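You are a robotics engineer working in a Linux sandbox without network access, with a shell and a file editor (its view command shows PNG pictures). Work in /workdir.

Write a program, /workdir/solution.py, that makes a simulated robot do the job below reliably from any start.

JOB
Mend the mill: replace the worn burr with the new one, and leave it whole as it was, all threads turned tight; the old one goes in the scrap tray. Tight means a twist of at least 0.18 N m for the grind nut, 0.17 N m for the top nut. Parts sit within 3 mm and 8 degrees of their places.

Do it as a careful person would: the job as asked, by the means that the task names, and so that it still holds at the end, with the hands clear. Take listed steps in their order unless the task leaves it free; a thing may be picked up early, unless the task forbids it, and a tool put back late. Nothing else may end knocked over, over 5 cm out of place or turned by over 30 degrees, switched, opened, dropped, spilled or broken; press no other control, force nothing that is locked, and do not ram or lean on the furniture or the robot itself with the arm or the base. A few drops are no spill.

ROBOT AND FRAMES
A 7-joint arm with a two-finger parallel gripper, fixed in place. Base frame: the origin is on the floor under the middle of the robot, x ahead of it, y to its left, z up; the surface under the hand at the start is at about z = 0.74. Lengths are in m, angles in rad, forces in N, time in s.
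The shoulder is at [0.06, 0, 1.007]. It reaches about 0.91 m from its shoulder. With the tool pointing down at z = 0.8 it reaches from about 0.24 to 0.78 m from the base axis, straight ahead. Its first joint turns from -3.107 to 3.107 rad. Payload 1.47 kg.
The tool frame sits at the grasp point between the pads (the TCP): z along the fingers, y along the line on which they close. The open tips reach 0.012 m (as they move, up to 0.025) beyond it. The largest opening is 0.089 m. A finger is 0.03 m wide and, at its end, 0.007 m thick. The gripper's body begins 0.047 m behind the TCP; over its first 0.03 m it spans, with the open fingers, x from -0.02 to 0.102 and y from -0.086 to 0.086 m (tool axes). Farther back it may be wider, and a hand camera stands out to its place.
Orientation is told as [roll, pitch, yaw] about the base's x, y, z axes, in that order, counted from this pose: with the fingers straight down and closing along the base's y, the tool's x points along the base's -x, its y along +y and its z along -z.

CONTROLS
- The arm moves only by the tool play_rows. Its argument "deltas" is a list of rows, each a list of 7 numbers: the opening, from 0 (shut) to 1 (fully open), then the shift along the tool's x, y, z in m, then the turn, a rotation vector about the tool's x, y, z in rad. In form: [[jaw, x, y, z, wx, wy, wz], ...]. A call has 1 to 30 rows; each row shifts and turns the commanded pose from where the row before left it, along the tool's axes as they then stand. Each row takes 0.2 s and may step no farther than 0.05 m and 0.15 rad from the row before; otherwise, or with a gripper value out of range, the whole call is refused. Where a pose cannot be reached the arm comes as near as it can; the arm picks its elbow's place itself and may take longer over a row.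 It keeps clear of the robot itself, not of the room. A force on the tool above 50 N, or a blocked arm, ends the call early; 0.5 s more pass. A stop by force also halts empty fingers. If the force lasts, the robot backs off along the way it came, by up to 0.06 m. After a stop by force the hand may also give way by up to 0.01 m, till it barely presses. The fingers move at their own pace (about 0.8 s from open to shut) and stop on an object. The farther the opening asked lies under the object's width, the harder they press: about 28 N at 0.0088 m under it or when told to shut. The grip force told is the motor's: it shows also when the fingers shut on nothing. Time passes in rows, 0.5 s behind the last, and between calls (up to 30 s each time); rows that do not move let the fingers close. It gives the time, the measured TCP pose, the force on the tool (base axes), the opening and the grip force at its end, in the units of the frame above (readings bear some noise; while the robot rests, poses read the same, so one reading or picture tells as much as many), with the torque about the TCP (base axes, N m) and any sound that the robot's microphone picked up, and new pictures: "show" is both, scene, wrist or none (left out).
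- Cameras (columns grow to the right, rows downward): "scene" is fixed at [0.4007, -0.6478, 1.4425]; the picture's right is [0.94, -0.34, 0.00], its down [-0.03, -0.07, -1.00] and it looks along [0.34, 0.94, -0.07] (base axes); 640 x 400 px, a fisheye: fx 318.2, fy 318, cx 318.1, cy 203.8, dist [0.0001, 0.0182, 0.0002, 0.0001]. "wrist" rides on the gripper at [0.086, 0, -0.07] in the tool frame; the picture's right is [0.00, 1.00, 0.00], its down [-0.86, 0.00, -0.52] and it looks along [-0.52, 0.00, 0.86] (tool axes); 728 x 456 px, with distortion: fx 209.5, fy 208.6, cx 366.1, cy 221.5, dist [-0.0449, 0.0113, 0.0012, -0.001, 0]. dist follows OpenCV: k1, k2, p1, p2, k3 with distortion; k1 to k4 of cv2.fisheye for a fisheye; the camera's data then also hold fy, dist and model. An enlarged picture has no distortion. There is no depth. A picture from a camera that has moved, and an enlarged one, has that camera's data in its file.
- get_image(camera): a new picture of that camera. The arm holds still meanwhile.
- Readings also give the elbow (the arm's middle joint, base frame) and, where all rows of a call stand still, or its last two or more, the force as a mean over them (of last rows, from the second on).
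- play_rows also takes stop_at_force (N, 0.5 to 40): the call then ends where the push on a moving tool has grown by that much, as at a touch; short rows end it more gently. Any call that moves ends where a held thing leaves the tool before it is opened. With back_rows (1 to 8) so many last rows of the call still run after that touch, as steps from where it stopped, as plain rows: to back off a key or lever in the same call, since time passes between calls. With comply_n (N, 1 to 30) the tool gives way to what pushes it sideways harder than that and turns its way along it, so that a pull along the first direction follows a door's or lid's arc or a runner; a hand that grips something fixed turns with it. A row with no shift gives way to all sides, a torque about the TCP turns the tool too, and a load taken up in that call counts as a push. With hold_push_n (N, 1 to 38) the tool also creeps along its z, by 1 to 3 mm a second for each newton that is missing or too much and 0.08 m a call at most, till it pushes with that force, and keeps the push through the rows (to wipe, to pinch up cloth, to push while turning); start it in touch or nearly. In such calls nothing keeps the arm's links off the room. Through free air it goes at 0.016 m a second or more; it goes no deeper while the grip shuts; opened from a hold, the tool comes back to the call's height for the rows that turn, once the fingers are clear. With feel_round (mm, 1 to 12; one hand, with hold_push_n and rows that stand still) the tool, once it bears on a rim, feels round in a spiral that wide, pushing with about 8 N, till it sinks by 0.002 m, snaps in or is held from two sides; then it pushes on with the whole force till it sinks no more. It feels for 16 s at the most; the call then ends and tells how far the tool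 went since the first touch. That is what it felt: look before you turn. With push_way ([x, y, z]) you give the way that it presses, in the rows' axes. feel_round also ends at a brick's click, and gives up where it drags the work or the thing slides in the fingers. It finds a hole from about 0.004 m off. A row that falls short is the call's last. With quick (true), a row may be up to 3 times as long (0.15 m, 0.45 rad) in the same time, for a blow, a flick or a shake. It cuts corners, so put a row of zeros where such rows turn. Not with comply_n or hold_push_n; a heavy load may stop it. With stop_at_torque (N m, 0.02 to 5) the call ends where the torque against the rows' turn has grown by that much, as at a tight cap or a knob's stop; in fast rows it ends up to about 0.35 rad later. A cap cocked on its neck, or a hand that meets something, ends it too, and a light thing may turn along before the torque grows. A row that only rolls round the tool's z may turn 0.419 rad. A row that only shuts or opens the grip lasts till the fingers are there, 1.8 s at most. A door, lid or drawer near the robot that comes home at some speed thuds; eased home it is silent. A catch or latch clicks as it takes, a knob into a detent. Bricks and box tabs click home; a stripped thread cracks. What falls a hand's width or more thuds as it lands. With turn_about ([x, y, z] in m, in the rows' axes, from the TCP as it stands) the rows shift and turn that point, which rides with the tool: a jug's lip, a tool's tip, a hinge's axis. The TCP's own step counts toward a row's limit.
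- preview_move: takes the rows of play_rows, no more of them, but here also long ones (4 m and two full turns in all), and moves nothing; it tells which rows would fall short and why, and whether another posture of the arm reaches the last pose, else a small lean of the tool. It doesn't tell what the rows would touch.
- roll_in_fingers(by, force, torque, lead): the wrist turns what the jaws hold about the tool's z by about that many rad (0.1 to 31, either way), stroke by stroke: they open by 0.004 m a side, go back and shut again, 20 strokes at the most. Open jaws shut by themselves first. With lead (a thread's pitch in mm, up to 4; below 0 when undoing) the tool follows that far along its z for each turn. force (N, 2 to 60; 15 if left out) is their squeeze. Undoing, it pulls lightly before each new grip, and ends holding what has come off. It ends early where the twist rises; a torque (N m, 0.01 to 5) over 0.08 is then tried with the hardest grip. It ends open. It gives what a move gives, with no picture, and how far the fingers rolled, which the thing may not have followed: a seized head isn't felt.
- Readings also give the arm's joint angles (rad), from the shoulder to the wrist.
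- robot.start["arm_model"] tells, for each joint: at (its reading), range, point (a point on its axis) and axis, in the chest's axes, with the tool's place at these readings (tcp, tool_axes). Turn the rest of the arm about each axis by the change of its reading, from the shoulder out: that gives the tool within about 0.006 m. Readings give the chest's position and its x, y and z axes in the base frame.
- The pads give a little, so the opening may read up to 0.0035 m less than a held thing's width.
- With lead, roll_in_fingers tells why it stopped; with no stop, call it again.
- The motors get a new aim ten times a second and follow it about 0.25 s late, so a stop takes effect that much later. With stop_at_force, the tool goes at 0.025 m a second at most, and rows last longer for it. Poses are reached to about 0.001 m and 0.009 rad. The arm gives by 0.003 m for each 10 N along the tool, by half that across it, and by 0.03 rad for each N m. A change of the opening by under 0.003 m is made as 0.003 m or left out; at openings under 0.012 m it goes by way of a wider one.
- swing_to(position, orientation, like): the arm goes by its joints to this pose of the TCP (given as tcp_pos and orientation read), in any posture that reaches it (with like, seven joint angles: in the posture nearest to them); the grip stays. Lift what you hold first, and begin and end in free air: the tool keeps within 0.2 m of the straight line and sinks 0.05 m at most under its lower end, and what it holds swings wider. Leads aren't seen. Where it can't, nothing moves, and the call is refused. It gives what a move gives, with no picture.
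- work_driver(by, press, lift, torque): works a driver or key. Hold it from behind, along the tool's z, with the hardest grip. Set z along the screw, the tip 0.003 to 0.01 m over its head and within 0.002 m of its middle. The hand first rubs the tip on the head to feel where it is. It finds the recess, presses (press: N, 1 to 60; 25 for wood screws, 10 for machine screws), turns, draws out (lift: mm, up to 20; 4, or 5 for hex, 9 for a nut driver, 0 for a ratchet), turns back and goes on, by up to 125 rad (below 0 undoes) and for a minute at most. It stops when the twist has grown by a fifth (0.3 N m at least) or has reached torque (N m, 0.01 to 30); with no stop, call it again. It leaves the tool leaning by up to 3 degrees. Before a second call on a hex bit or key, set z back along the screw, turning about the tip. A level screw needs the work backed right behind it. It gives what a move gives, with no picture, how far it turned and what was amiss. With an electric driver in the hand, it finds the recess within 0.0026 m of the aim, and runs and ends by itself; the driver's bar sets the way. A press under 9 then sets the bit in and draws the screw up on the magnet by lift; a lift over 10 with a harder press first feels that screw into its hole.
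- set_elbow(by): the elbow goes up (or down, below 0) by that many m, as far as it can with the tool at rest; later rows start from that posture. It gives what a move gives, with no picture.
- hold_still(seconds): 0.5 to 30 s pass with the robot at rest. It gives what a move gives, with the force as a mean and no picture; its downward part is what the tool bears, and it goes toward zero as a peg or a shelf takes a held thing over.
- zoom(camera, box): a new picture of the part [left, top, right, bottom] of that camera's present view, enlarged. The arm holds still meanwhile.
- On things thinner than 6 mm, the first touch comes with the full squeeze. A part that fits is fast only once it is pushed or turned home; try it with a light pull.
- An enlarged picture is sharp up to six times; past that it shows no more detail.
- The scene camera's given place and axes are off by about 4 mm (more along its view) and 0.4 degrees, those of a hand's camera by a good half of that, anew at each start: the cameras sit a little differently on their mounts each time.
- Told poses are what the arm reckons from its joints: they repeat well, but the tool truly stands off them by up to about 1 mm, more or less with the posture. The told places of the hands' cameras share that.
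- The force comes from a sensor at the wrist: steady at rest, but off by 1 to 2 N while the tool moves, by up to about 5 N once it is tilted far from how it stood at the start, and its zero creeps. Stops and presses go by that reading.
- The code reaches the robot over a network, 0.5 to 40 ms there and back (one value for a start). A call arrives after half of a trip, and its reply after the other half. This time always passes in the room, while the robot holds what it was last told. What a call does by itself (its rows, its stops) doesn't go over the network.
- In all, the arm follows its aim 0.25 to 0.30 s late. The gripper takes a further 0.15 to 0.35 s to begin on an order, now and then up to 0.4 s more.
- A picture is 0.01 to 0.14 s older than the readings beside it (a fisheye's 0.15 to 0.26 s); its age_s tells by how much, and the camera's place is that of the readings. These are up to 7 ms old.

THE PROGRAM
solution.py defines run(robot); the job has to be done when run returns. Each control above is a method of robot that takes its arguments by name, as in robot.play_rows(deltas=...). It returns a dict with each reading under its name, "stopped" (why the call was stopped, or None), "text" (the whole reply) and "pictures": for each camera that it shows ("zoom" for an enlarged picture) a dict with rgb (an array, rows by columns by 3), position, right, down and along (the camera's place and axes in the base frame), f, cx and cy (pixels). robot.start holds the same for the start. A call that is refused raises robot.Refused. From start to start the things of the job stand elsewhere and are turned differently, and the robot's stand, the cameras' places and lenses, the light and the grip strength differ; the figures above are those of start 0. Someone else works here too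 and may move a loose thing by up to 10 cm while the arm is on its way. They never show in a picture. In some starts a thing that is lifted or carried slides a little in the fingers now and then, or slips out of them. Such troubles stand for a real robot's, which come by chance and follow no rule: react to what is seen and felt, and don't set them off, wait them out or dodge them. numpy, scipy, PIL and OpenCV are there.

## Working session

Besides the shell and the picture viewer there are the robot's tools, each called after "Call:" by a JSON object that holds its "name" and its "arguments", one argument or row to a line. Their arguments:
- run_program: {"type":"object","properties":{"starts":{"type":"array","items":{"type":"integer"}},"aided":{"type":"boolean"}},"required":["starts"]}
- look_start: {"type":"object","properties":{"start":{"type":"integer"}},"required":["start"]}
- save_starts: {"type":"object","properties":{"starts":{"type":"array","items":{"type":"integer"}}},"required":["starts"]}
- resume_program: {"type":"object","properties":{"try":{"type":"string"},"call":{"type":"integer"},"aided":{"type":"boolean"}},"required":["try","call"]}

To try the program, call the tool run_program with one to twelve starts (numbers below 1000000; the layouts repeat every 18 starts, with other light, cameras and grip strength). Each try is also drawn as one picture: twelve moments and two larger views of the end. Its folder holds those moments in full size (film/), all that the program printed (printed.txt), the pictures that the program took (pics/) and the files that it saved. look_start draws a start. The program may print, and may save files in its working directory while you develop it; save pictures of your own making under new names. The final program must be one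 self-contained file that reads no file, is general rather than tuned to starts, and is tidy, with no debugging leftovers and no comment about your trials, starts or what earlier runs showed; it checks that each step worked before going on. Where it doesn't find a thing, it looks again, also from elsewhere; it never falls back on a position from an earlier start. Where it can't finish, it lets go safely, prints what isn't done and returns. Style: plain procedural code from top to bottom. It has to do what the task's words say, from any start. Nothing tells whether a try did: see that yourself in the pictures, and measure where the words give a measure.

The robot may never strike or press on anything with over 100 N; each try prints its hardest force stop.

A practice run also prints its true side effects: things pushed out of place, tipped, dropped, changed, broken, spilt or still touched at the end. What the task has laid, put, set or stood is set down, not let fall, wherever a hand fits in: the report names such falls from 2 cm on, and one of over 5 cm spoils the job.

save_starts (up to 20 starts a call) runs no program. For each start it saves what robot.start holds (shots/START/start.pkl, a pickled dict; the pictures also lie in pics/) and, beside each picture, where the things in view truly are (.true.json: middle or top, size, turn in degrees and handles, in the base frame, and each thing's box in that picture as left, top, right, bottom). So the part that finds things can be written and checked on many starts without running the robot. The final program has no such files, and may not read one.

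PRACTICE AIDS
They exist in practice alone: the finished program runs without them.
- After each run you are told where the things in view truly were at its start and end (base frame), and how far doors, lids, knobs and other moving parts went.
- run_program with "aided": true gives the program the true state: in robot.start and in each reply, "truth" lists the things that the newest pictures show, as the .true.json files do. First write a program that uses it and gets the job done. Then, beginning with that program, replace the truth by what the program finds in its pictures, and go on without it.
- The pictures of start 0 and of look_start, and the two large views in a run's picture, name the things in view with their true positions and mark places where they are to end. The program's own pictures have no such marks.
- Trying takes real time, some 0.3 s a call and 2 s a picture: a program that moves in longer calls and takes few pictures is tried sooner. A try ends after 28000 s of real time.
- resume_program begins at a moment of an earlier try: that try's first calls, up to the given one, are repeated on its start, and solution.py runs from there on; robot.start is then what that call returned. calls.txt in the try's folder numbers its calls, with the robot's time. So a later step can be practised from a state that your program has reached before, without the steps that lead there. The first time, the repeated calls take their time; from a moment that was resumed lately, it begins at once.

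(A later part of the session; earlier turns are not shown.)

```bash
cd /workdir; for s in 206 210; do echo == $s; grep -E "INJECT|PLAN|SET|inspect|Failed|Covered|Slipped|NOTE|REFUSED|held gap|take_fallen FALSE" runs/029_start$s/log.txt | cut -c1-210 | head -60; done
```

```text
== 206
 154.4 c115    NOTE None ['heard: thud'] [0.3886, 0.0262, 0.9688]
 158.2 c117    INJECT top nut [0.436 0.021]
 158.2 c117   ! park Slipped('injected: top nut')
 207.4 c149     = inspect top nut,..,[0.0, 0.0, 0.0095] -> (<0.5597,-0.1661,0.7615 y-13.4 t7.0>,0.6442)
 207.4 c149     PLAN top nut est [ 0.56  -0.167  0.752] tilt 173 TRUTH [0.559, -0.165, 0.749] tilt 180 yaw -69.0 v35 | pitch -0.72 lean -0.01 w 0.025 room 0.0011
 227.4 c157    held gap 0.0248
 245.1 c164    SET <0.3963,0.0105,0.7660 y-161.8 t65.9> q [-0.789, 0.555, 0.168, 2.168, 0.707, 1.396, -2.765]
 299.3 c201     = inspect top nut,..,[0.0, 0.0, 0.0095] -> (<0.3911,0.0443,0.7617 y2.4 t8.3>,0.6561)
 299.3 c201     PLAN top nut est [0.391 0.043 0.752] tilt 172 TRUTH [0.39, 0.045, 0.749] tilt 180 yaw 16.0 v47 | pitch -0.70 lean 0.00 w 0.025 room 0.0038
 322.0 c209    held gap 0.0248
 339.8 c216    SET <0.3965,0.0098,0.7600 y-168.6 t66.1> q [-0.471, 0.56, -0.164, 2.145, 0.822, 1.506, -2.855]
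 394.0 c253     = inspect top nut,..,[0.0, 0.0, 0.0095] -> (<0.3999,0.0100,0.7542 y-173.7 t89.6>,0.7188)
 394.0 c253     PLAN top nut est [0.399 0.019 0.754] tilt 90 TRUTH [0.398, 0.02, 0.753] tilt 90 yaw -174.0 v59 | pitch -0.28 lean 0.04 w 0.025 room 0.0011
 409.9 c261    held gap 0.0244
 425.5 c268    SET <0.3957,0.0176,0.7541 y170.0 t8.6> q [1.422, -1.091, -2.051, 2.238, -0.063, 1.115, -2.119]
 658.2 c435    INJECT bridge [0.581 0.272]
 658.2 c435   ! park Slipped('injected: bridge')
 711.6 c473     = inspect bridge,..,[0.0, 0.0, 0.009] -> (<0.5719,0.2777,0.7591 y5.0 t6.2>,0.5837)
 711.6 c473     PLAN bridge est [0.572 0.277 0.75 ] tilt 174 TRUTH [0.571, 0.279, 0.749] tilt 180 yaw -175.0 v101 | pitch 0.03 lean 0.11 w 0.022 room 0.0030
 731.3 c481    held gap 0.0224
 747.7 c488    SET <0.5697,0.2961,0.7630 y120.0 t46.0> q [-0.066, 0.59, 0.698, 2.464, 0.4, -0.668, -2.166]
 831.0 c545     = inspect bridge,..,[0.0, 0.0, 0.009] -> (<0.5954,0.3096,0.7598 y127.5 t4.0>,0.5942)
 831.0 c545     PLAN bridge est [0.596 0.31  0.751] tilt 176 TRUTH [0.595, 0.311, 0.749] tilt 180 yaw -52.0 v116 | pitch 0.03 lean 0.07 w 0.022 room 0.0048
 847.0 c553    held gap 0.0224
 861.1 c560    SET <0.5689,0.2965,0.7622 y120.3 t45.9> q [-0.051, 0.586, 0.679, 2.459, 0.389, -0.658, -2.154]
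 943.3 c617     = inspect bridge,..,[0.0, 0.0, 0.009] -> (<0.5926,0.3107,0.7599 y122.4 t6.9>,0.607)
 943.3 c617     PLAN bridge est [0.594 0.311 0.751] tilt 173 TRUTH [0.592, 0.312, 0.749] tilt 180 yaw -57.0 v131 | pitch 0.02 lean 0.12 w 0.022 room 0.0039
 959.5 c625    held gap 0.022
 974.2 c632    SET <0.5700,0.2961,0.7632 y120.0 t46.2> q [-0.096, 0.607, 0.74, 2.454, 0.438, -0.672, -2.22]
1056.3 c689     = inspect bridge,..,[0.0, 0.0, 0.009] -> (<0.5942,0.3098,0.7586 y-55.6 t3.2>,0.597)
1056.3 c689     PLAN bridge est [0.595 0.31  0.75 ] tilt 177 TRUTH [0.593, 0.311, 0.749] tilt 180 yaw -55.0 v146 | pitch -0.04 lean -0.06 w 0.022 room 0.0036
1079.2 c697    held gap 0.022
1094.8 c704    SET <0.5693,0.2969,0.7627 y-63.2 t46.1> q [1.166, 0.623, -0.759, 2.45, -0.449, -0.681, 2.243]
1187.3 c761     = inspect bridge,..,[0.0, 0.0, 0.009] -> (<0.5912,0.3085,0.7592 y119.6 t3.7>,0.6)
1187.3 c761     PLAN bridge est [0.592 0.309 0.75 ] tilt 176 TRUTH [0.59, 0.31, 0.749] tilt 180 yaw -60.0 v161 | pitch 0.02 lean 0.06 w 0.022 room 0.0045
1203.0 c769    held gap 0.0224
1217.2 c776    SET <0.5697,0.2961,0.7632 y119.9 t45.8> q [-0.07, 0.599, 0.707, 2.459, 0.412, -0.672, -2.182]
1297.9 c833     = inspect bridge,..,[0.0, 0.0, 0.009] -> (<0.5916,0.3100,0.7592 y-55.6 t7.0>,0.604)
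1297.9 c833     PLAN bridge est [0.593 0.311 0.75 ] tilt 173 TRUTH [0.591, 0.311, 0.749] tilt 180 yaw -55.0 v176 | pitch -0.02 lean -0.12 w 0.022 room 0.0030
1318.8 c841    held gap 0.022
1332.8 c848    SET <0.5689,0.2963,0.7608 y-63.5 t45.6> q [1.166, 0.62, -0.759, 2.45, -0.445, -0.677, 2.239]
1414.2 c898     = inspect bridge,..,[0.0, 0.0, 0.009] -> (<0.6014,0.3112,0.7594 y118.0 t8.2>,0.5975)
1414.2 c898     PLAN bridge est [0.603 0.312 0.75 ] tilt 172 TRUTH [0.601, 0.312, 0.749] tilt 180 yaw -62.0 v190 | pitch 0.03 lean 0.14 w 0.022 room 0.0026
1430.4 c906    held gap 0.022
1445.1 c913    SET <0.5699,0.2963,0.7630 y120.2 t46.1> q [-0.068, 0.592, 0.698, 2.463, 0.393, -0.668, -2.166]
1518.4 c965     = inspect bridge,..,[0.0, 0.0, 0.009] -> (<0.5949,0.3114,0.7587 y-59.2 t3.1>,0.5956)
1518.4 c965     PLAN bridge est [0.595 0.311 0.75 ] tilt 177 TRUTH [0.594, 0.312, 0.749] tilt 180 yaw -58.0 v204 | pitch 0.01 lean -0.02 w 0.022 room 0.0011
1538.6 c973    held gap 0.022
1553.9 c980    SET <0.5700,0.2965,0.7661 y-63.4 t46.1> q [1.101, 0.593, -0.679, 2.445, -0.396, -0.654, 2.162]
1553.9 c980  ! handle Failed('the bridge could not be taken')
== 210
 317.6 c225    NOTE None ['heard: thud'] [0.5678, 0.1148, 0.966]
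 321.4 c227    INJECT grind nut [0.551 0.112]
 321.4 c227   ! park Slipped('injected: grind nut')
 373.2 c265     = inspect grind nut,..,[0.0, 0.0, 0.006] -> (<0.5186,0.0856,0.7527 y-21.9 t2.5>,0.6646)
 373.2 c265     PLAN grind nut est [0.518 0.085 0.747] tilt 178 TRUTH [0.52, 0.087, 0.746] tilt 180 yaw 62.0 v58 | pitch -0.60 lean -0.02 w 0.036 room -0.0004
 399.8 c276    ! take_fallen Slipped('the grind nut slipped out of the fingers')
 399.8 c276   ! recover Slipped('the grind nut slipped out of the fingers')
 458.5 c321     = inspect grind nut,..,[0.0, 0.0, 0.006] -> (<0.5179,0.0845,0.7524 y-16.1 t1.2>,0.6574)
 458.5 c321     PLAN grind nut est [0.518 0.084 0.746] tilt 179 TRUTH [0.519, 0.086, 0.746] tilt 180 yaw 59.0 v71 | pitch -0.22 lean -0.00 w 0.036 room 0.0010
 481.9 c330    held gap 0.0356
 502.6 c338    SET <0.4653,0.1926,0.7675 y-159.0 t79.4> q [0.206, 0.6, -0.389, 2.14, 1.269, 1.475, -2.77]
 553.4 c375     = inspect grind nut,..,[0.0, 0.0, 0.006] -> (<0.4598,0.1890,0.7580 y8.1 t89.8>,0.6608)
 553.4 c375     PLAN grind nut est [0.459 0.195 0.758] tilt 90 TRUTH [0.46, 0.196, 0.758] tilt 90 yaw 8.0 v83 | pitch -0.27 lean -0.02 w 0.036 room 0.0016
 568.8 c383    held gap 0.0356
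 584.4 c390    SET <0.4646,0.1974,0.7546 y22.8 t8.8> q [0.206, 0.592, -0.358, 2.152, 1.281, 1.454, -2.77]
 623.4 c424    NOTE stopped in row 1: the held thing left the tool; the commanded pose is now the measured one ['heard: thud'] [0.3957, 0.1697, 0.965]
 624.0 c424   ! park Failed('the arm was stopped on its way')
 624.0 c424  ! handle Failed('the arm was stopped on its way')
 628.1 c427   ! park Slipped('the grind nut slipped out of the fingers')
```

```bash
cd /workdir; for s in 212 214; do echo == $s; grep -E "INJECT|PLAN|SET|Failed|Covered|slipped out|NOTE|REFUSED|held gap|take_fallen FALSE" runs/029_start$s/log.txt | grep -vE "! (recover|handle|refit)" | cut -c1-200 | head -60; done
```

```text
== 212
 338.2 c250    NOTE None ['heard: thud'] [0.5165, 0.1802, 0.9661]
 341.6 c252    INJECT grind nut [0.544 0.15 ]
 363.9 c272    NOTE stopped in row 4: the held thing left the tool; the commanded pose is now the measured one [] [0.6555, 0.1978, 0.805]
 368.4 c274   ! pick_up Slipped('the grind nut slipped out of the fingers')
 432.9 c325    INJECT bridge [0.582 0.037]
 462.0 c350    NOTE stopped in row 2: the force on the tool passed its limit at 50 N (the readings are from after the stop); the commanded pose is now the measured one [] [0.6059, 0.0132, 0.8416]
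 497.1 c373     PLAN bridge est [0.595 0.011 0.75 ] tilt 174 TRUTH [0.595, 0.011, 0.749] tilt 177 yaw -80.0 v77 | pitch -0.10 lean -0.09 w 0.022 room 0.0038
 516.8 c381    held gap 0.0221
 534.1 c388    SET <0.3806,-0.0529,0.7627 y-103.3 t46.4> q [-0.234, 0.574, 0.182, 1.813, -0.033, 1.56, -1.466]
 618.0 c450     PLAN bridge est [ 0.359 -0.047  0.75 ] tilt 176 TRUTH [0.36, -0.046, 0.749] tilt 180 yaw 78.0 v93 | pitch 0.03 lean 0.08 w 0.022 room 0.0035
 633.8 c458    held gap 0.0221
 651.8 c465    SET <0.3809,-0.0524,0.7642 y77.6 t45.9> q [0.26, 0.616, -0.494, 1.829, 0.215, 1.578, 1.393]
 726.9 c517     PLAN bridge est [ 0.357 -0.049  0.75 ] tilt 174 TRUTH [0.357, -0.049, 0.749] tilt 180 yaw -99.0 v107 | pitch -0.04 lean -0.11 w 0.022 room 0.0030
 746.9 c525    held gap 0.0221
 761.9 c532    SET <0.3806,-0.0511,0.7631 y81.2 t45.8> q [-0.545, 0.602, 0.426, 1.833, -0.162, 1.562, 1.742]
 850.3 c588     PLAN bridge est [ 0.358 -0.047  0.75 ] tilt 180 TRUTH [0.358, -0.047, 0.749] tilt 180 yaw -103.0 v122 | pitch 0.04 lean -0.00 w 0.022 room 0.0014
 866.0 c596    held gap 0.0221
 884.0 c603    SET <0.3808,-0.0525,0.7666 y-102.7 t46.1> q [0.281, 0.621, -0.52, 1.841, 0.227, 1.574, 1.381]
 963.9 c659     PLAN bridge est [ 0.36  -0.047  0.751] tilt 170 TRUTH [0.359, -0.047, 0.749] tilt 180 yaw 83.0 v137 | pitch 0.03 lean 0.17 w 0.022 room 0.0022
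 979.8 c667    held gap 0.0221
 979.8 c668     NOTE stopped in row 9: the held thing left the tool; the commanded pose is now the measured one ['heard: thud'] [0.3558, -0.0467, 0.9882]
 984.7 c670    ! set_upright Slipped('the bridge slipped out of the fingers')
1092.3 c753     NOTE None ['heard: thud'] [0.6002, 0.1851, 0.9884]
1096.1 c755     INJECT new burr [0.593 0.201]
1185.3 c819     NOTE None ['heard: thud'] [0.6213, 0.0563, 0.9692]
1189.0 c821     INJECT bridge [0.58  0.036]
1275.2 c889     PLAN bridge est [0.58  0.027 0.751] tilt 3 TRUTH [0.581, 0.028, 0.749] tilt 0 yaw 78.0 v186 | pitch 0.52 lean 0.04 w 0.022 room 0.0010
1292.2 c897    held gap 0.0221
1308.3 c904    SET <0.5642,0.2894,0.7440 y121.3 t0.3> q [0.119, 0.661, 0.243, 1.628, 0.394, 1.025, -2.033]
== 214
 148.0 c111    NOTE stopped in row 1: the held thing left the tool; the commanded pose is now the measured one [] [0.6838, -0.0711, 0.9601]
 150.9 c113   ! park Slipped('the top nut slipped out of the fingers')
 180.7 c139    NOTE None ['heard: thud'] [0.4517, -0.0785, 0.9708]
 184.5 c141    INJECT top nut [ 0.489 -0.079]
 236.4 c178     PLAN top nut est [ 0.493 -0.046  0.751] tilt 175 TRUTH [0.493, -0.046, 0.749] tilt 180 yaw -56.0 v43 | pitch -0.65 lean -0.00 w 0.025 room 0.0026
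 256.4 c186    held gap 0.0244
 273.4 c193    SET <0.4427,-0.0895,0.7565 y-47.9 t71.3> q [-0.703, 0.651, -0.131, 1.979, 0.878, 1.532, -2.772]
 337.1 c238     PLAN top nut est [ 0.445 -0.077  0.753] tilt 89 TRUTH [0.447, -0.077, 0.753] tilt 90 yaw 171.0 v56 | pitch -0.16 lean -0.03 w 0.025 room 0.0013
 352.3 c246    held gap 0.024
 367.8 c253    SET <0.4433,-0.0834,0.7546 y155.4 t14.3> q [-0.34, 0.717, -0.524, 1.977, 1.045, 1.696, -2.878]
 434.1 c308   ! park Slipped('the crank slipped out of the fingers')
 626.0 c444    ! lift_off Slipped('the bridge slipped out of the fingers')
 626.0 c444   ! take_off Slipped('the bridge slipped out of the fingers')
 650.9 c466    INJECT bridge [0.649 0.056]
 871.1 c625     NOTE None ['heard: thud'] [0.6379, -0.0371, 0.9689]
 874.3 c627     INJECT grind nut [ 0.62  -0.007]
1074.8 c765     NOTE None ['heard: thud'] [0.6024, -0.1346, 0.9673]
1078.0 c767     INJECT crank [ 0.583 -0.173]
1129.2 c805     PLAN crank est [ 0.522 -0.087  0.752] tilt 97 TRUTH [0.522, -0.088, 0.754] tilt 74 yaw -91.0 v172 | pitch -0.29 lean -0.05 w 0.025 room 0.0027
1154.2 c814    held gap 0.0256
1174.7 c822    SET <0.5571,-0.2488,0.7443 y174.0 t14.1> q [-0.81, 1.065, -0.244, 1.183, 0.84, 1.943, -2.648]
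1200.9 c844     NOTE stopped in row 6: the held thing left the tool; the commanded pose is now the measured one ['heard: thud'] [0.5954, -0.1945, 0.9657]
1204.9 c846    ! put_on Slipped('the crank slipped out of the fingers')
1214.0 c856    NOTE stopped in row 2: the force on the tool passed its limit at 56 N (the readings are from after the stop); the commanded pose is now the measured one [] [0.6993, -0.1655, 0.8933]
1225.6 c866    NOTE stopped in row 2: the force on the tool passed its limit at 63 N (the readings are from after the stop); the commanded pose is now the measured one [] [0.7001, -0.167, 0.893]
1240.5 c876    NOTE stopped in row 3: the force on the tool passed its limit at 57 N (the readings are from after the stop); the commanded pose is now the measured one [] [0.6994, -0.167, 0.8931]
1280.4 c899     PLAN crank est [ 0.657 -0.179  0.76 ] tilt 2 TRUTH [0.658, -0.179, 0.758] tilt 1 yaw -160.0 v189 | pitch -0.03 lean 0.01 w 0.025 room 0.0121
1300.7 c907    held gap 0.0256
1317.1 c914    SET <0.4721,-0.2263,0.7447 y-18.9 t0.2> q [-0.656, 0.461, 0.201, 1.868, -0.126, 0.827, -1.501]
1385.5 c974     NOTE None ['heard: thud'] [0.5856, -0.0616, 0.9676]
1389.3 c976     INJECT top nut [ 0.54  -0.076]
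```

```bash
cd /workdir; for s in 204 205 207 208 209 211 213 215; do echo == $s; grep -E "INJECT|PLAN|SET|Failed|Covered|slipped out|NOTE stop|REFUSED|take_fallen FALSE" runs/029_start$s/log.txt | grep -vE "! (recover|handle|refit|take_off)" | sed -E 's/; the commanded pose is now the measured one//; s/ q \[.*//; s/ +/ /g' | cut -c1-175 | head -60; done
```

```text
== 204
 238.4 c166 NOTE stopped in row 6: the held thing left the tool ['heard: thud'] [0.4663, -0.1902, 0.866]
 243.3 c168 ! park Slipped('the top nut slipped out of the fingers')
 435.4 c310 INJECT grind nut [ 0.525 -0.054]
 484.5 c341 PLAN grind nut est [0.347 0.018 0.746] tilt 179 TRUTH [0.347, 0.018, 0.746] tilt 180 yaw -43.0 v78 | pitch -0.23 lean 0.00 w 0.036 room 0.0009
 520.5 c357 SET <0.3477,-0.1045,0.7855 y-178.5 t79.4>
 613.8 c425 INJECT bridge [ 0.526 -0.28 ]
 825.2 c586 INJECT grind nut [ 0.4 -0.094]
1015.4 c712 INJECT crank [0.52 0.111]
1064.0 c746 PLAN crank est [ 0.436 -0.067 0.75 ] tilt 168 TRUTH [0.436, -0.067, 0.748] tilt 165 yaw 77.0 v164 | pitch 0.16 lean 0.07 w 0.022 room 0.0042
1099.4 c761 SET <0.4119,0.0131,0.7793 y-94.7 t46.0>
1154.7 c799 PLAN crank est [ 0.407 -0.026 0.755] tilt 97 TRUTH [0.406, -0.025, 0.754] tilt 74 yaw -85.0 v176 | pitch -0.69 lean 0.02 w 0.025 room 0.0040
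1180.2 c808 NOTE stopped in row 8: the held thing left the tool ['heard: thud'] [0.3917, -0.0684, 0.959]
1185.2 c810 ! set_upright Slipped('the crank slipped out of the fingers')
1241.2 c848 PLAN crank est [ 0.41 -0.02 0.754] tilt 97 TRUTH [0.409, -0.02, 0.754] tilt 74 yaw -88.0 v188 | pitch -0.69 lean 0.04 w 0.025 room 0.0017
1280.8 c863 SET <0.3511,-0.0310,0.7427 y0.6 t0.1>
== 205
 194.3 c142 NOTE stopped in row 4: the held thing left the tool [] [0.4648, -0.1384, 0.7966]
 198.2 c144 ! park Slipped('the crank slipped out of the fingers')
 364.3 c260 INJECT grind nut [0.573 0.092]
 413.3 c292 PLAN grind nut est [0.607 0.019 0.85 ] tilt 174 TRUTH [0.608, 0.019, 0.849] tilt 173 yaw -104.0 v61 | pitch -0.78 lean 0.09 w 0.036 room -0.0156
 413.3 c292 ! take_fallen Covered()
 521.6 c368 PLAN grind nut est [0.607 0.019 0.85 ] tilt 174 TRUTH [0.608, 0.019, 0.849] tilt 173 yaw -104.0 v82 | pitch -0.34 lean 0.05 w 0.036 room -0.0043
 565.6 c385 SET <0.3276,0.1447,0.7687 y35.8 t79.6>
 623.3 c422 PLAN grind nut est [0.332 0.151 0.758] tilt 91 TRUTH [0.333, 0.151, 0.757] tilt 90 yaw -152.0 v94 | pitch -0.18 lean 0.06 w 0.036 room 0.0016
 658.0 c437 SET <0.5936,0.2711,0.7550 y-127.5 t14.3>
 800.9 c545 REFUSED swing_to it found no way there; nothing moved
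 881.6 c601 INJECT bridge [0.57 0.094]
1126.0 c742 PLAN bridge est [0.379 0.317 0.75 ] tilt 1 TRUTH [0.38, 0.318, 0.749] tilt 0 yaw -123.0 v170 | pitch -0.01 lean -0.02 w 0.022 room 0.0011
1159.7 c757 SET <0.4641,0.1999,0.7434 y137.9 t0.3>
1248.1 c820 INJECT grind nut [0.6 0.24]
== 207
 329.8 c232 INJECT grind nut [0.584 0.261]
 383.8 c270 PLAN grind nut est [0.584 0.224 0.746] tilt 179 TRUTH [0.584, 0.225, 0.746] tilt 180 yaw -128.0 v58 | pitch -0.23 lean 0.00 w 0.036 room 0.0009
 420.6 c285 SET <0.5704,0.3040,0.7679 y51.4 t79.6>
 473.3 c319 PLAN grind nut est [0.569 0.298 0.758] tilt 90 TRUTH [0.569, 0.298, 0.758] tilt 90 yaw -131.0 v68 | pitch -0.28 lean -0.04 w 0.036 room 0.0012
 510.8 c334 SET <0.5743,0.3004,0.7551 y-138.8 t9.0>
 675.2 c462 INJECT new burr [0.514 0.121]
 725.3 c499 PLAN new burr est [0.436 0.053 0.754] tilt 103 TRUTH [0.435, 0.053, 0.754] tilt 102 yaw 134.0 v108 | pitch -0.30 lean -0.00 w 0.021 room 0.0019
 760.6 c514 SET <0.3292,-0.1351,0.7478 y-29.5 t20.2>
 857.3 c580 INJECT bridge [0.553 0.067]
 940.0 c643 INJECT grind nut [0.58 0.28]
1000.6 c687 PLAN grind nut est [0.558 0.307 0.746] tilt 179 TRUTH [0.558, 0.307, 0.746] tilt 180 yaw -143.0 v149 | pitch -0.22 lean -0.00 w 0.036 room 0.0011
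1038.9 c702 SET <0.4662,0.1937,0.7680 y10.5 t79.6>
1092.5 c739 PLAN grind nut est [0.463 0.195 0.758] tilt 91 TRUTH [0.463, 0.195, 0.758] tilt 90 yaw 5.0 v161 | pitch -0.28 lean 0.01 w 0.036 room 0.0016
1127.7 c754 SET <0.4649,0.2005,0.7553 y-140.6 t8.5>
== 208
 160.9 c117 INJECT top nut [ 0.472 -0.327]
 214.0 c155 PLAN top nut est [ 0.488 -0.366 0.75 ] tilt 167 TRUTH [0.487, -0.367, 0.75] tilt 164 yaw -7.0 v38 | pitch -0.63 lean 0.21 w 0.025 room 0.0019
 248.8 c170 SET <0.4666,-0.2654,0.7644 y-119.8 t71.9>
 301.8 c207 PLAN top nut est [ 0.473 -0.258 0.753] tilt 91 TRUTH [0.472, -0.258, 0.753] tilt 90 yaw -26.0 v50 | pitch -0.08 lean 0.06 w 0.025 room 0.0016
 332.6 c222 SET <0.4696,-0.2605,0.7533 y121.0 t20.2>
 637.8 c447 INJECT new burr [ 0.509 -0.462]
 727.5 c510 INJECT bridge [ 0.515 -0.416]
 808.7 c573 INJECT grind nut [ 0.305 -0.331]
 858.2 c611 PLAN grind nut est [ 0.286 -0.317 0.746] tilt 179 TRUTH [0.285, -0.317, 0.746] tilt 180 yaw -72.0 v134 | pitch -0.22 lean -0.00 w 0.036 room 0.0011
 892.8 c626 SET <0.2963,-0.3323,0.7679 y104.9 t79.9>
 944.3 c661 PLAN grind nut est [ 0.299 -0.329 0.758] tilt 90 TRUTH [0.298, -0.329, 0.757] tilt 90 yaw -52.0 v145 | pitch -0.27 lean 0.00 w 0.036 room 0.0020
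 977.4 c676 SET <0.3004,-0.3286,0.7538 y135.4 t8.2>
1222.1 c842 INJECT top nut [ 0.471 -0.383]
1270.0 c874 PLAN top nut est [ 0.217 -0.182 0.753] tilt 91 TRUTH [0.217, -0.182, 0.753] tilt 90 yaw 157.0 v187 | pitch -0.18 lean -0.03 w 0.025 room 0.0010
1308.7 c889 SET <0.4703,-0.2592,0.7541 y149.6 t14.2>
== 209
 157.5 c114 NOTE stopped in row 4: the held thing left the tool [] [0.4445, -0.0323, 0.7956]
 161.6 c116 ! park Slipped('the top nut slipped out of the fingers')
 182.1 c137 NOTE stopped in row 8: the held thing left the tool ['heard: thud'] [0.4483, -0.0315, 0.966]
 187.1 c139 ! park Slipped('the top nut slipped out of the fingers')
 376.7 c277 INJECT grind nut [0.565 0.05 ]
 427.7 c314 PLAN grind nut est [0.442 0.033 0.747] tilt 178 TRUTH [0.442, 0.033, 0.746] tilt 180 yaw 89.0 v69 | pitch -0.41 lean -0.00 w 0.036 room 0.0010
 461.6 c329 SET <0.4666,0.1029,0.7662 y-154.7 t88.9>
 513.0 c366 PLAN grind nut est [0.465 0.111 0.758] tilt 89 TRUTH [0.465, 0.111, 0.757] tilt 90 yaw -163.0 v81 | pitch -0.36 lean 0.01 w 0.036 room 0.0010
 544.1 c381 SET <0.4648,0.1081,0.7548 y31.6 t3.1>
 603.1 c428 ! lift_off Slipped('the bridge slipped out of the fingers')
1018.4 c727 INJECT top nut [ 0.577 -0.025]
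1104.8 c794 PLAN top nut est [ 0.517 -0.017 0.751] tilt 1 TRUTH [0.518, -0.017, 0.749] tilt 0 yaw -4.0 v170 | pitch -0.02 lean 0.00 w 0.025 room 0.0023
1136.2 c809 SET <0.4445,-0.0310,0.7432 y-70.5 t0.2>
== 211
 191.5 c142 INJECT crank [ 0.503 -0.151]
 240.8 c177 PLAN crank est [ 0.627 -0.157 0.757] tilt 93 TRUTH [0.626, -0.156, 0.754] tilt 74 yaw -70.0 v42 | pitch -0.39 lean -0.05 w 0.012 room 0.0022
 267.4 c188 NOTE stopped in row 7: the held thing left the tool ['heard: thud'] [0.4822, -0.1604, 0.9]
 271.9 c190 ! set_upright Slipped('the crank slipped out of the fingers')
 322.3 c226 PLAN crank est [ 0.367 -0.133 0.753] tilt 99 TRUTH [0.366, -0.131, 0.752] tilt 90 yaw -56.0 v53 | pitch -0.22 lean 0.07 w 0.025 room 0.0014
 357.2 c241 SET <0.5077,-0.2045,0.7456 y153.6 t20.0>
== 213
 159.0 c118 INJECT top nut [0.555 0.227]
 209.1 c152 PLAN top nut est [0.619 0.21 0.854] tilt 88 TRUTH [0.619, 0.209, 0.853] tilt 90 yaw 13.0 v36 | pitch -0.78 lean 0.19 w 0.019 room -0.0377
 209.1 c152 ! take_fallen Covered()
 407.6 c288 INJECT bridge [0.491 0.33 ]
 456.1 c324 PLAN bridge est [0.476 0.332 0.752] tilt 86 TRUTH [0.478, 0.332, 0.751] tilt 90 yaw -101.0 v71 | pitch 0.00 lean -0.06 w 0.018 room 0.0030
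 486.0 c339 SET <0.4377,0.3710,0.7679 y116.2 t44.5>
 561.9 c391 PLAN bridge est [0.389 0.347 0.749] tilt 179 TRUTH [0.39, 0.348, 0.749] tilt 180 yaw -65.0 v85 | pitch 0.02 lean 0.00 w 0.022 room 0.0047
 593.9 c406 SET <0.4305,0.3637,0.7643 y154.5 t45.8>
 662.6 c458 PLAN bridge est [0.441 0.391 0.75 ] tilt 176 TRUTH [0.443, 0.392, 0.749] tilt 180 yaw -20.0 v99 | pitch -0.03 lean 0.08 w 0.022 room 0.0035
 691.6 c473 SET <0.4378,0.3703,0.7941 y114.6 t44.4>
 740.8 c508 PLAN bridge est [0.41 0.357 0.751] tilt 88 TRUTH [0.411, 0.358, 0.751] tilt 90 yaw -61.0 v110 | pitch 0.00 lean 0.03 w 0.018 room 0.0027
 771.2 c523 SET <0.4313,0.3638,0.7529 y156.4 t44.2>
 881.7 c608 PLAN top nut est [0.619 0.21 0.854] tilt 90 TRUTH [0.619, 0.209, 0.853] tilt 90 yaw 13.0 v134 | pitch -0.11 lean 0.30 w 0.019 room -0.0067
 916.4 c624 SET <0.5004,-0.1145,0.7528 y-111.5 t61.3>
 967.1 c661 PLAN top nut est [ 0.47 -0.099 0.751] tilt 177 TRUTH [0.472, -0.099, 0.749] tilt 180 yaw -106.0 v146 | pitch -0.68 lean 0.00 w 0.025 room 0.0018
1011.5 c678 SET <0.4930,-0.1182,0.7563 y167.6 t71.6>
1063.5 c715 PLAN top nut est [ 0.505 -0.111 0.753] tilt 89 TRUTH [0.506, -0.111, 0.753] tilt 90 yaw 168.0 v158 | pitch -0.16 lean -0.01 w 0.025 room 0.0019
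1079.3 c724 NOTE stopped in row 9: the held thing left the tool ['heard: thud'] [0.5051, -0.1121, 0.9591]
1084.0 c726 ! set_upright Slipped('the top nut slipped out of the fingers')
1237.6 c845 NOTE stopped in row 5: the held thing left the tool [] [0.433, 0.369, 0.8919]
1241.4 c847 ! put_on Slipped('the bridge slipped out of the fingers')
1270.5 c873 INJECT bridge [0.474 0.322]
== 215
 315.8 c230 INJECT grind nut [0.487 0.122]
 450.2 c341 INJECT new burr [0.581 0.173]
 774.3 c577 INJECT top nut [0.472 0.024]
 821.8 c615 PLAN top nut est [0.503 0.02 0.75 ] tilt 175 TRUTH [0.503, 0.02, 0.749] tilt 180 yaw 160.0 v133 | pitch -0.68 lean -0.08 w 0.025 room 0.0020
 862.1 c631 SET <0.3951,0.0119,0.7602 y-172.8 t71.6>
 914.8 c668 PLAN top nut est [0.4 0.025 0.753] tilt 89 TRUTH [0.4, 0.024, 0.753] tilt 90 yaw 4.0 v145 | pitch -0.06 lean 0.05 w 0.025 room 0.0024
 930.2 c677 NOTE stopped in row 6: the held thing left the tool [] [0.3986, 0.0217, 0.9079]
 934.3 c679 ! set_upright Slipped('the top nut slipped out of the fingers')
```

```bash
cd /workdir; grep -E " c(27[0-7]|42[1-7]) " runs/029_start210/moves.txt | sed -E 's/ q\[[^]]*\]//' | cut -c1-230; cat src/x_drop.py | head -30; grep -h "left the tool" runs/029*/moves.txt | sed -E 's/.*(gap[0-9.]+).*/\1/' | tr '\n' ' '
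```

```text
 388.6 c270 take_fallen_grindnut play_rows n4 {} p[0.5158, 0.0837, 0.8889] o[-0.017, -0.6, 0.674] F[-0.8, 0.0, 0.1] T[-0.01, -0.08, -0.03] gap0.0479  []
 389.9 c271 take_fallen_grindnut play_rows n4 {} p[0.5161, 0.0837, 0.8184] o[-0.019, -0.599, 0.675] F[-1.1, -0.2, 0.1] T[0.0, -0.13, -0.04] gap0.0479  []
 393.1 c272 take_fallen_grindnut play_rows n13 {'stop_at_force': 4} p[0.5165, 0.084, 0.7689] o[-0.019, -0.599, 0.675] F[-0.9, -0.1, 0.3] T[-0.01, -0.08, -0.03] gap0.0479  []
 394.9 c273 take_fallen_grindnut play_rows n1 {} p[0.5163, 0.0839, 0.7691] o[-0.019, -0.599, 0.675] F[-0.5, -0.5, 0.6] T[-0.02, -0.07, -0.04] gap0.0356  []
 397.1 c274 take_fallen_grindnut play_rows n9 {'stop_at_force': 5} p[0.5151, 0.0839, 0.8081] o[-0.019, -0.599, 0.675] F[-1.0, -0.3, 0.3] T[0.01, -0.1, -0.03] gap0.0 stopped in row 9: the held thing left the tool; the commande []
 398.7 c275 take_fallen_grindnut play_rows n1 {} p[0.515, 0.0841, 0.8081] o[-0.019, -0.599, 0.677] F[-1.0, -0.3, 0.3] T[0.01, -0.1, -0.03] gap0.0496  []
 399.8 c276 take_fallen_grindnut play_rows n3 {} p[0.4942, 0.0683, 0.8457] o[-0.019, -0.599, 0.675] F[-0.9, -0.2, 0.2] T[0.01, -0.09, -0.04] gap0.0496  []
 401.4 c277 search_from_grindnut play_rows n5 {} p[0.4947, 0.0689, 1.03] o[-0.019, -0.599, 0.675] F[-0.7, -0.6, 0.2] T[0.05, -0.08, 0.0] gap0.0496  []
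 621.2 c422 pick_up_grindnut play_rows n4 {} p[0.389, 0.1667, 0.8053] o[0.002, 0.001, -2.62] F[-0.1, -0.1, -0.7] T[0.0, 0.0, 0.0] gap0.0356  []
 623.4 c423 park_grindnut play_rows n8 {} p[0.3893, 0.167, 0.9654] o[0.002, 0.001, -2.62] F[-0.2, 0.1, 0.5] T[-0.01, -0.03, 0.0] gap0.0347  []
 624.0 c424 park_grindnut play_rows n5 {} p[0.3957, 0.1697, 0.965] o[0.002, 0.001, -2.62] F[-0.3, -0.1, -0.1] T[0.01, -0.02, 0.0] gap0.0129 stopped in row 1: the held thing left the tool; the commande ['heard: thud']
 625.4 c425 park_grindnut play_rows n4 {} p[0.4646, 0.199, 0.9655] o[0.005, 0.003, -2.688] F[0.0, -0.1, 0.2] T[0.0, 0.02, 0.0] gap0.0  []
 627.0 c426 park_grindnut play_rows n1 {} p[0.4643, 0.1989, 0.9653] o[0.005, 0.003, -2.686] F[0.0, -0.1, 0.4] T[0.0, 0.01, 0.0] gap0.0504  []
 628.1 c427 park_grindnut play_rows n3 {} p[0.464, 0.1986, 1.0106] o[0.005, 0.005, -2.686] F[-0.1, -0.3, 0.0] T[0.04, 0.0, 0.0] gap0.0504  []

import os, json
_N={'crank':'mill crank','bridge':'bearing bridge'}
def _tr(part): return _D.T.get(_N.get(part.name,part.name))
def _drop(part,xy,h,rng,tag):
    """carry to xy at height h and lose it there while moving"""
    yaw=yaw_of(state.aim@state.grip)
    if not part.symmetry: yaw+=azimuth(xy)-lean_and_yaw(state.aim)[1]
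    v=heading(rng.uniform(0,6.28))*0.02*rng.choice([0.3,1,1])
    carry(xy-4*v,yaw)
    pose=turned(level(xy-4*v,TABLE+h,yaw),[*rng.normal(0,0.12,2),0],[*(xy-4*v),TABLE+h])
    move(within_reach(pose@inv(state.grip),pose[:3,3]),step=0.02)
    state.held=None
    play([motion([*(v*k),0])@state.aim for k in range(1,8)],part.width+0.012)
    if state.opening: play([state.aim],part.width+0.012)
    note(state.robot.hold_still(seconds=2))
    _D.T.pop(_N.get(part.name,part.name),None)
    _D.tag='after'
    hover(xy,azimuth(xy),height=HOVER+0.05); look()
    t=_tr(part)
    if t is None:
        hover(xy,azimuth(xy)+2,height=HOVER+0.1); look(); t=_tr(part)
    _log('DROP',tag,part.name,f'h{h}',np.round(xy,3),json.dumps(t))
    if t is None: return False
    c=np.array(t['centre']); p=c[:2]-(0.044*heading(np.radians(t['yaw'])) if part is CRANK else 0)
    part.pose=level(p,TABLE,np.radians(t['yaw']))
    if (t.get('tilt') or 0)<8 and t['foot_top_z'][0]<TABLE+0.003: return True
    _D.tag='odd_'+part.name.replace(' ','')
    d=np.clip(norm(c[:2]-SHOULDER[:2]),0.3,0.66); at=SHOULDER[:2]+d*heading(azimuth(c[:2]))
    for side in (-2.1,0,2.1):
gap0.0 gap0.0 gap0.0 gap0.0 gap0.0 gap0.0068 gap0.0 gap0.0129 gap0.0 gap0.0 gap0.0 gap0.0 gap0.0 gap0.0 gap0.0 gap0.0056 gap0.0 gap0.0 
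```

```bash
cd /workdir; for s in 204 213 206; do grep -E "set_upright.*stop_at" -B1 runs/029_start$s/moves.txt | grep -v '^--' | sed -E 's/play_rows//; s/: the force on the tool.*//; s/set_upright_//' | cut -c1-250 | head -14; done
```

```text
 515.0 c353 grindnut  n12 {} p[0.3547, -0.0886, 0.804] o[0.005, 1.15, 1.18] F[0.1, 0.2, -1.0] T[-0.05, 0.06, -0.04] gap0.0348 q[-0.07, 0.421, 0.354, 2.342, -0.888, 1.51, 2.906]  []
 517.5 c354 grindnut  n16 {'stop_at_force': 3} p[0.3546, -0.089, 0.7817] o[0.007, 1.146, 1.181] F[0.3, 0.2, -1.3] T[-0.08, 0.08, -0.05] gap0.0348 q[-0.059, 0.489, 0.335, 2.327, -0.913, 1.482, 2.946] stopped in row 10
1093.2 c757 crank  n11 {} p[0.4223, 0.0114, 0.8157] o[0.801, -0.002, 1.457] F[-1.0, 0.0, -0.6] T[0.03, -0.06, 0.0] gap0.022 q[-0.002, 0.524, -0.017, 1.85, 0.077, 1.567, 1.63]  []
1096.2 c758 crank  n15 {'stop_at_force': 3} p[0.422, 0.0114, 0.7873] o[0.797, -0.002, 1.456] F[-0.9, 0.2, -0.1] T[0.01, -0.04, 0.01] gap0.022 q[0.002, 0.574, -0.019, 1.861, 0.08, 1.501, 1.625] stopped in row 12
1274.2 c859 crank  n11 {} p[0.4392, -0.0128, 0.813] o[-0.002, 0.997, 1.448] F[-0.3, -0.1, -0.8] T[-0.01, 0.0, 0.01] gap0.0252 q[-1.627, -0.819, 2.009, 2.286, -0.166, 0.986, 2.149]  []
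1277.8 c860 crank  n15 {'stop_at_force': 3} p[0.4396, -0.013, 0.7737] o[0.005, 0.999, 1.454] F[-0.2, 0.3, -0.1] T[-0.1, 0.01, -0.01] gap0.0252 q[-1.698, -0.904, 2.105, 2.265, -0.103, 0.922, 2.162] stopped in row 15
 479.8 c335 bridge  n11 {} p[0.4429, 0.3741, 0.823] o[-0.783, 0.007, -1.114] F[-1.0, -0.5, -1.0] T[0.06, -0.14, -0.02] gap0.018 q[0.648, 1.306, 0.157, 0.447, 0.068, 2.149, -1.267]  ['out of reach, approached as far as the arm can: row 11 (row 11: the
 483.4 c336 bridge  n19 {'stop_at_force': 3} p[0.4421, 0.3734, 0.7831] o[-0.792, 0.0, -1.113] F[-0.8, -0.6, -0.2] T[0.09, -0.18, -0.03] gap0.018 q[0.639, 1.349, 0.187, 0.487, 0.031, 2.077, -1.267]  ['out of reach, approached as far as the arm can: ro
 587.0 c402 bridge  n11 {} p[0.4276, 0.3565, 0.8139] o[0.799, 0.002, -0.415] F[-0.4, -0.5, -0.8] T[-0.02, 0.0, -0.02] gap0.022 q[2.738, -0.674, -2.061, 2.588, 0.117, -0.449, -2.475]  []
 590.9 c403 bridge  n15 {'stop_at_force': 3} p[0.4283, 0.3564, 0.7701] o[0.799, 0.001, -0.414] F[-0.5, -0.4, 0.3] T[-0.01, -0.02, -0.03] gap0.022 q[2.845, -0.817, -2.196, 2.546, 0.082, -0.548, -2.541] stopped in row 15
 686.0 c469 bridge  n11 {} p[0.4462, 0.3742, 0.8337] o[-0.768, 0.01, -1.112] F[-0.7, -0.7, -0.6] T[0.07, -0.14, -0.04] gap0.022 q[0.67, 1.314, 0.052, 0.391, 0.154, 2.182, -1.292]  ['out of reach, approached as far as the arm can: row 11 (row 11: the 
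 689.0 c470 bridge  n22 {'stop_at_force': 3} p[0.4457, 0.3741, 0.8007] o[-0.778, 0.004, -1.112] F[-0.9, -0.6, -0.5] T[0.08, -0.17, -0.02] gap0.022 q[0.649, 1.374, 0.176, 0.384, 0.04, 2.14, -1.269]  ['out of reach, approached as far as the arm can: ro
 764.5 c519 bridge  n11 {} p[0.4295, 0.3595, 0.8136] o[0.801, 0.0, -0.412] F[-0.8, -0.4, -1.0] T[-0.01, -0.06, -0.04] gap0.018 q[2.686, -0.794, -1.915, 2.552, 0.466, -0.476, -2.841]  []
 768.2 c520 bridge  n16 {'stop_at_force': 3} p[0.4292, 0.3592, 0.7686] o[0.799, 0.0, -0.412] F[-0.9, -0.8, -1.3] T[0.07, -0.09, -0.05] gap0.018 q[2.796, -0.901, -2.094, 2.527, 0.265, -0.562, -2.754]  []
 909.6 c620 topnut  n11 {} p[0.515, -0.1123, 0.8161] o[0.799, -0.002, 0.941] F[-0.4, -1.2, 0.1] T[0.07, -0.1, -0.11] gap0.018 q[-0.07, 0.888, -0.431, 1.299, 0.443, 1.834, 1.637]  []
 913.4 c621 topnut  n16 {'stop_at_force': 3} p[0.5146, -0.1117, 0.7758] o[0.801, -0.002, 0.941] F[-1.0, -1.1, 1.1] T[0.06, -0.09, -0.11] gap0.0176 q[-0.075, 0.953, -0.415, 1.306, 0.457, 1.768, 1.623] stopped in row 16
1004.6 c674 topnut  n12 {} p[0.4896, -0.1325, 0.8038] o[-0.005, 1.148, -1.794] F[-0.6, -1.1, -1.0] T[0.1, -0.05, -0.02] gap0.0248 q[-0.391, 0.7, -0.401, 1.885, 1.089, 1.651, -2.726]  []
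1008.4 c675 topnut  n16 {'stop_at_force': 3} p[0.4896, -0.1328, 0.7635] o[-0.005, 1.148, -1.794] F[-1.0, -1.3, 0.3] T[0.06, -0.02, -0.02] gap0.0248 q[-0.415, 0.796, -0.37, 1.848, 1.11, 1.618, -2.777] stopped in row 16
 238.1 c160 topnut  n12 {} p[0.3975, -0.0031, 0.8038] o[-0.003, 1.15, -1.487] F[-0.6, 0.0, -0.2] T[-0.06, -0.05, -0.09] gap0.0248 q[-0.754, 0.45, 0.211, 2.279, 0.777, 1.365, -2.747]  []
 241.9 c161 topnut  n16 {'stop_at_force': 3} p[0.3976, -0.0037, 0.7636] o[-0.002, 1.15, -1.487] F[0.0, -0.3, 1.1] T[-0.07, -0.02, 0.0] gap0.0248 q[-0.744, 0.569, 0.206, 2.248, 0.775, 1.292, -2.798] stopped in row 16
 332.8 c212 topnut  n12 {} p[0.3983, -0.0057, 0.8042] o[-0.011, 1.148, -1.494] F[-0.2, 0.0, -0.2] T[-0.04, -0.02, -0.04] gap0.0248 q[-0.41, 0.449, -0.147, 2.258, 0.873, 1.47, -2.822]  []
 336.6 c213 topnut  n16 {'stop_at_force': 3} p[0.3981, -0.0054, 0.7638] o[-0.011, 1.148, -1.494] F[-0.3, 0.1, 0.7] T[-0.01, -0.04, -0.05] gap0.0248 q[-0.419, 0.567, -0.127, 2.225, 0.897, 1.415, -2.887] stopped in row 16
 418.7 c264 topnut  n12 {} p[0.3977, 0.0032, 0.8042] o[0.0, 1.15, -1.487] F[-0.2, 0.0, -0.2] T[-0.05, 0.0, -0.04] gap0.0244 q[1.407, -1.044, -1.981, 2.356, -0.007, 1.03, -2.091]  []
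 422.5 c265 topnut  n16 {'stop_at_force': 3} p[0.3974, 0.0036, 0.7637] o[-0.002, 1.15, -1.487] F[-0.4, 0.0, 1.1] T[-0.05, -0.01, -0.03] gap0.0244 q[1.475, -1.114, -2.086, 2.323, -0.066, 0.979, -2.121] stopped in row 16
 740.9 c484 bridge  n11 {} p[0.5618, 0.2915, 0.8141] o[0.801, 0.002, -1.016] F[0.4, 0.4, -0.9] T[-0.06, 0.11, -0.05] gap0.0224 q[0.0, 0.59, 0.656, 2.349, 0.463, -0.578, -2.21]  []
 744.6 c485 bridge  n16 {'stop_at_force': 3} p[0.5613, 0.2911, 0.7699] o[0.801, 0.002, -1.016] F[-0.5, 0.1, 0.3] T[-0.05, 0.1, -0.04] gap0.0224 q[0.024, 0.742, 0.613, 2.311, 0.384, -0.679, -2.201]  []
 854.5 c556 bridge  n11 {} p[0.5629, 0.2919, 0.8139] o[0.8, 0.0, -1.014] F[-0.3, 0.2, -0.6] T[-0.06, 0.07, -0.07] gap0.0224 q[-0.002, 0.593, 0.661, 2.342, 0.475, -0.574, -2.225]  []
 858.0 c557 bridge  n15 {'stop_at_force': 3} p[0.5624, 0.2925, 0.7698] o[0.8, 0.0, -1.014] F[0.2, 0.5, 0.3] T[-0.03, 0.04, -0.05] gap0.0224 q[0.023, 0.745, 0.62, 2.304, 0.394, -0.675, -2.215]  []
 966.6 c628 bridge  n11 {} p[0.5624, 0.2915, 0.814] o[0.8, 0.0, -1.014] F[-0.6, 0.4, -0.9] T[-0.05, 0.01, -0.11] gap0.022 q[-0.024, 0.602, 0.691, 2.34, 0.501, -0.581, -2.26]  []
 970.2 c629 bridge  n15 {'stop_at_force': 3} p[0.5632, 0.2912, 0.7697] o[0.801, -0.002, -1.014] F[-0.2, 0.7, 1.8] T[-0.03, 0.05, -0.07] gap0.022 q[-0.023, 0.77, 0.675, 2.299, 0.433, -0.689, -2.283]  []
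1087.0 c700 bridge  n11 {} p[0.5624, 0.2927, 0.8136] o[-0.801, -0.002, 2.068] F[-0.3, 0.5, -0.6] T[-0.09, 0.07, -0.1] gap0.022 q[1.098, 0.62, -0.721, 2.334, -0.525, -0.593, 2.299]  []
1090.8 c701 bridge  n16 {'stop_at_force': 3} p[0.5622, 0.2927, 0.7698] o[-0.803, -0.003, 2.068] F[-0.3, 1.5, 1.4] T[-0.05, 0.03, -0.12] gap0.022 q[1.086, 0.78, -0.695, 2.295, -0.45, -0.7, 2.309]  []
```

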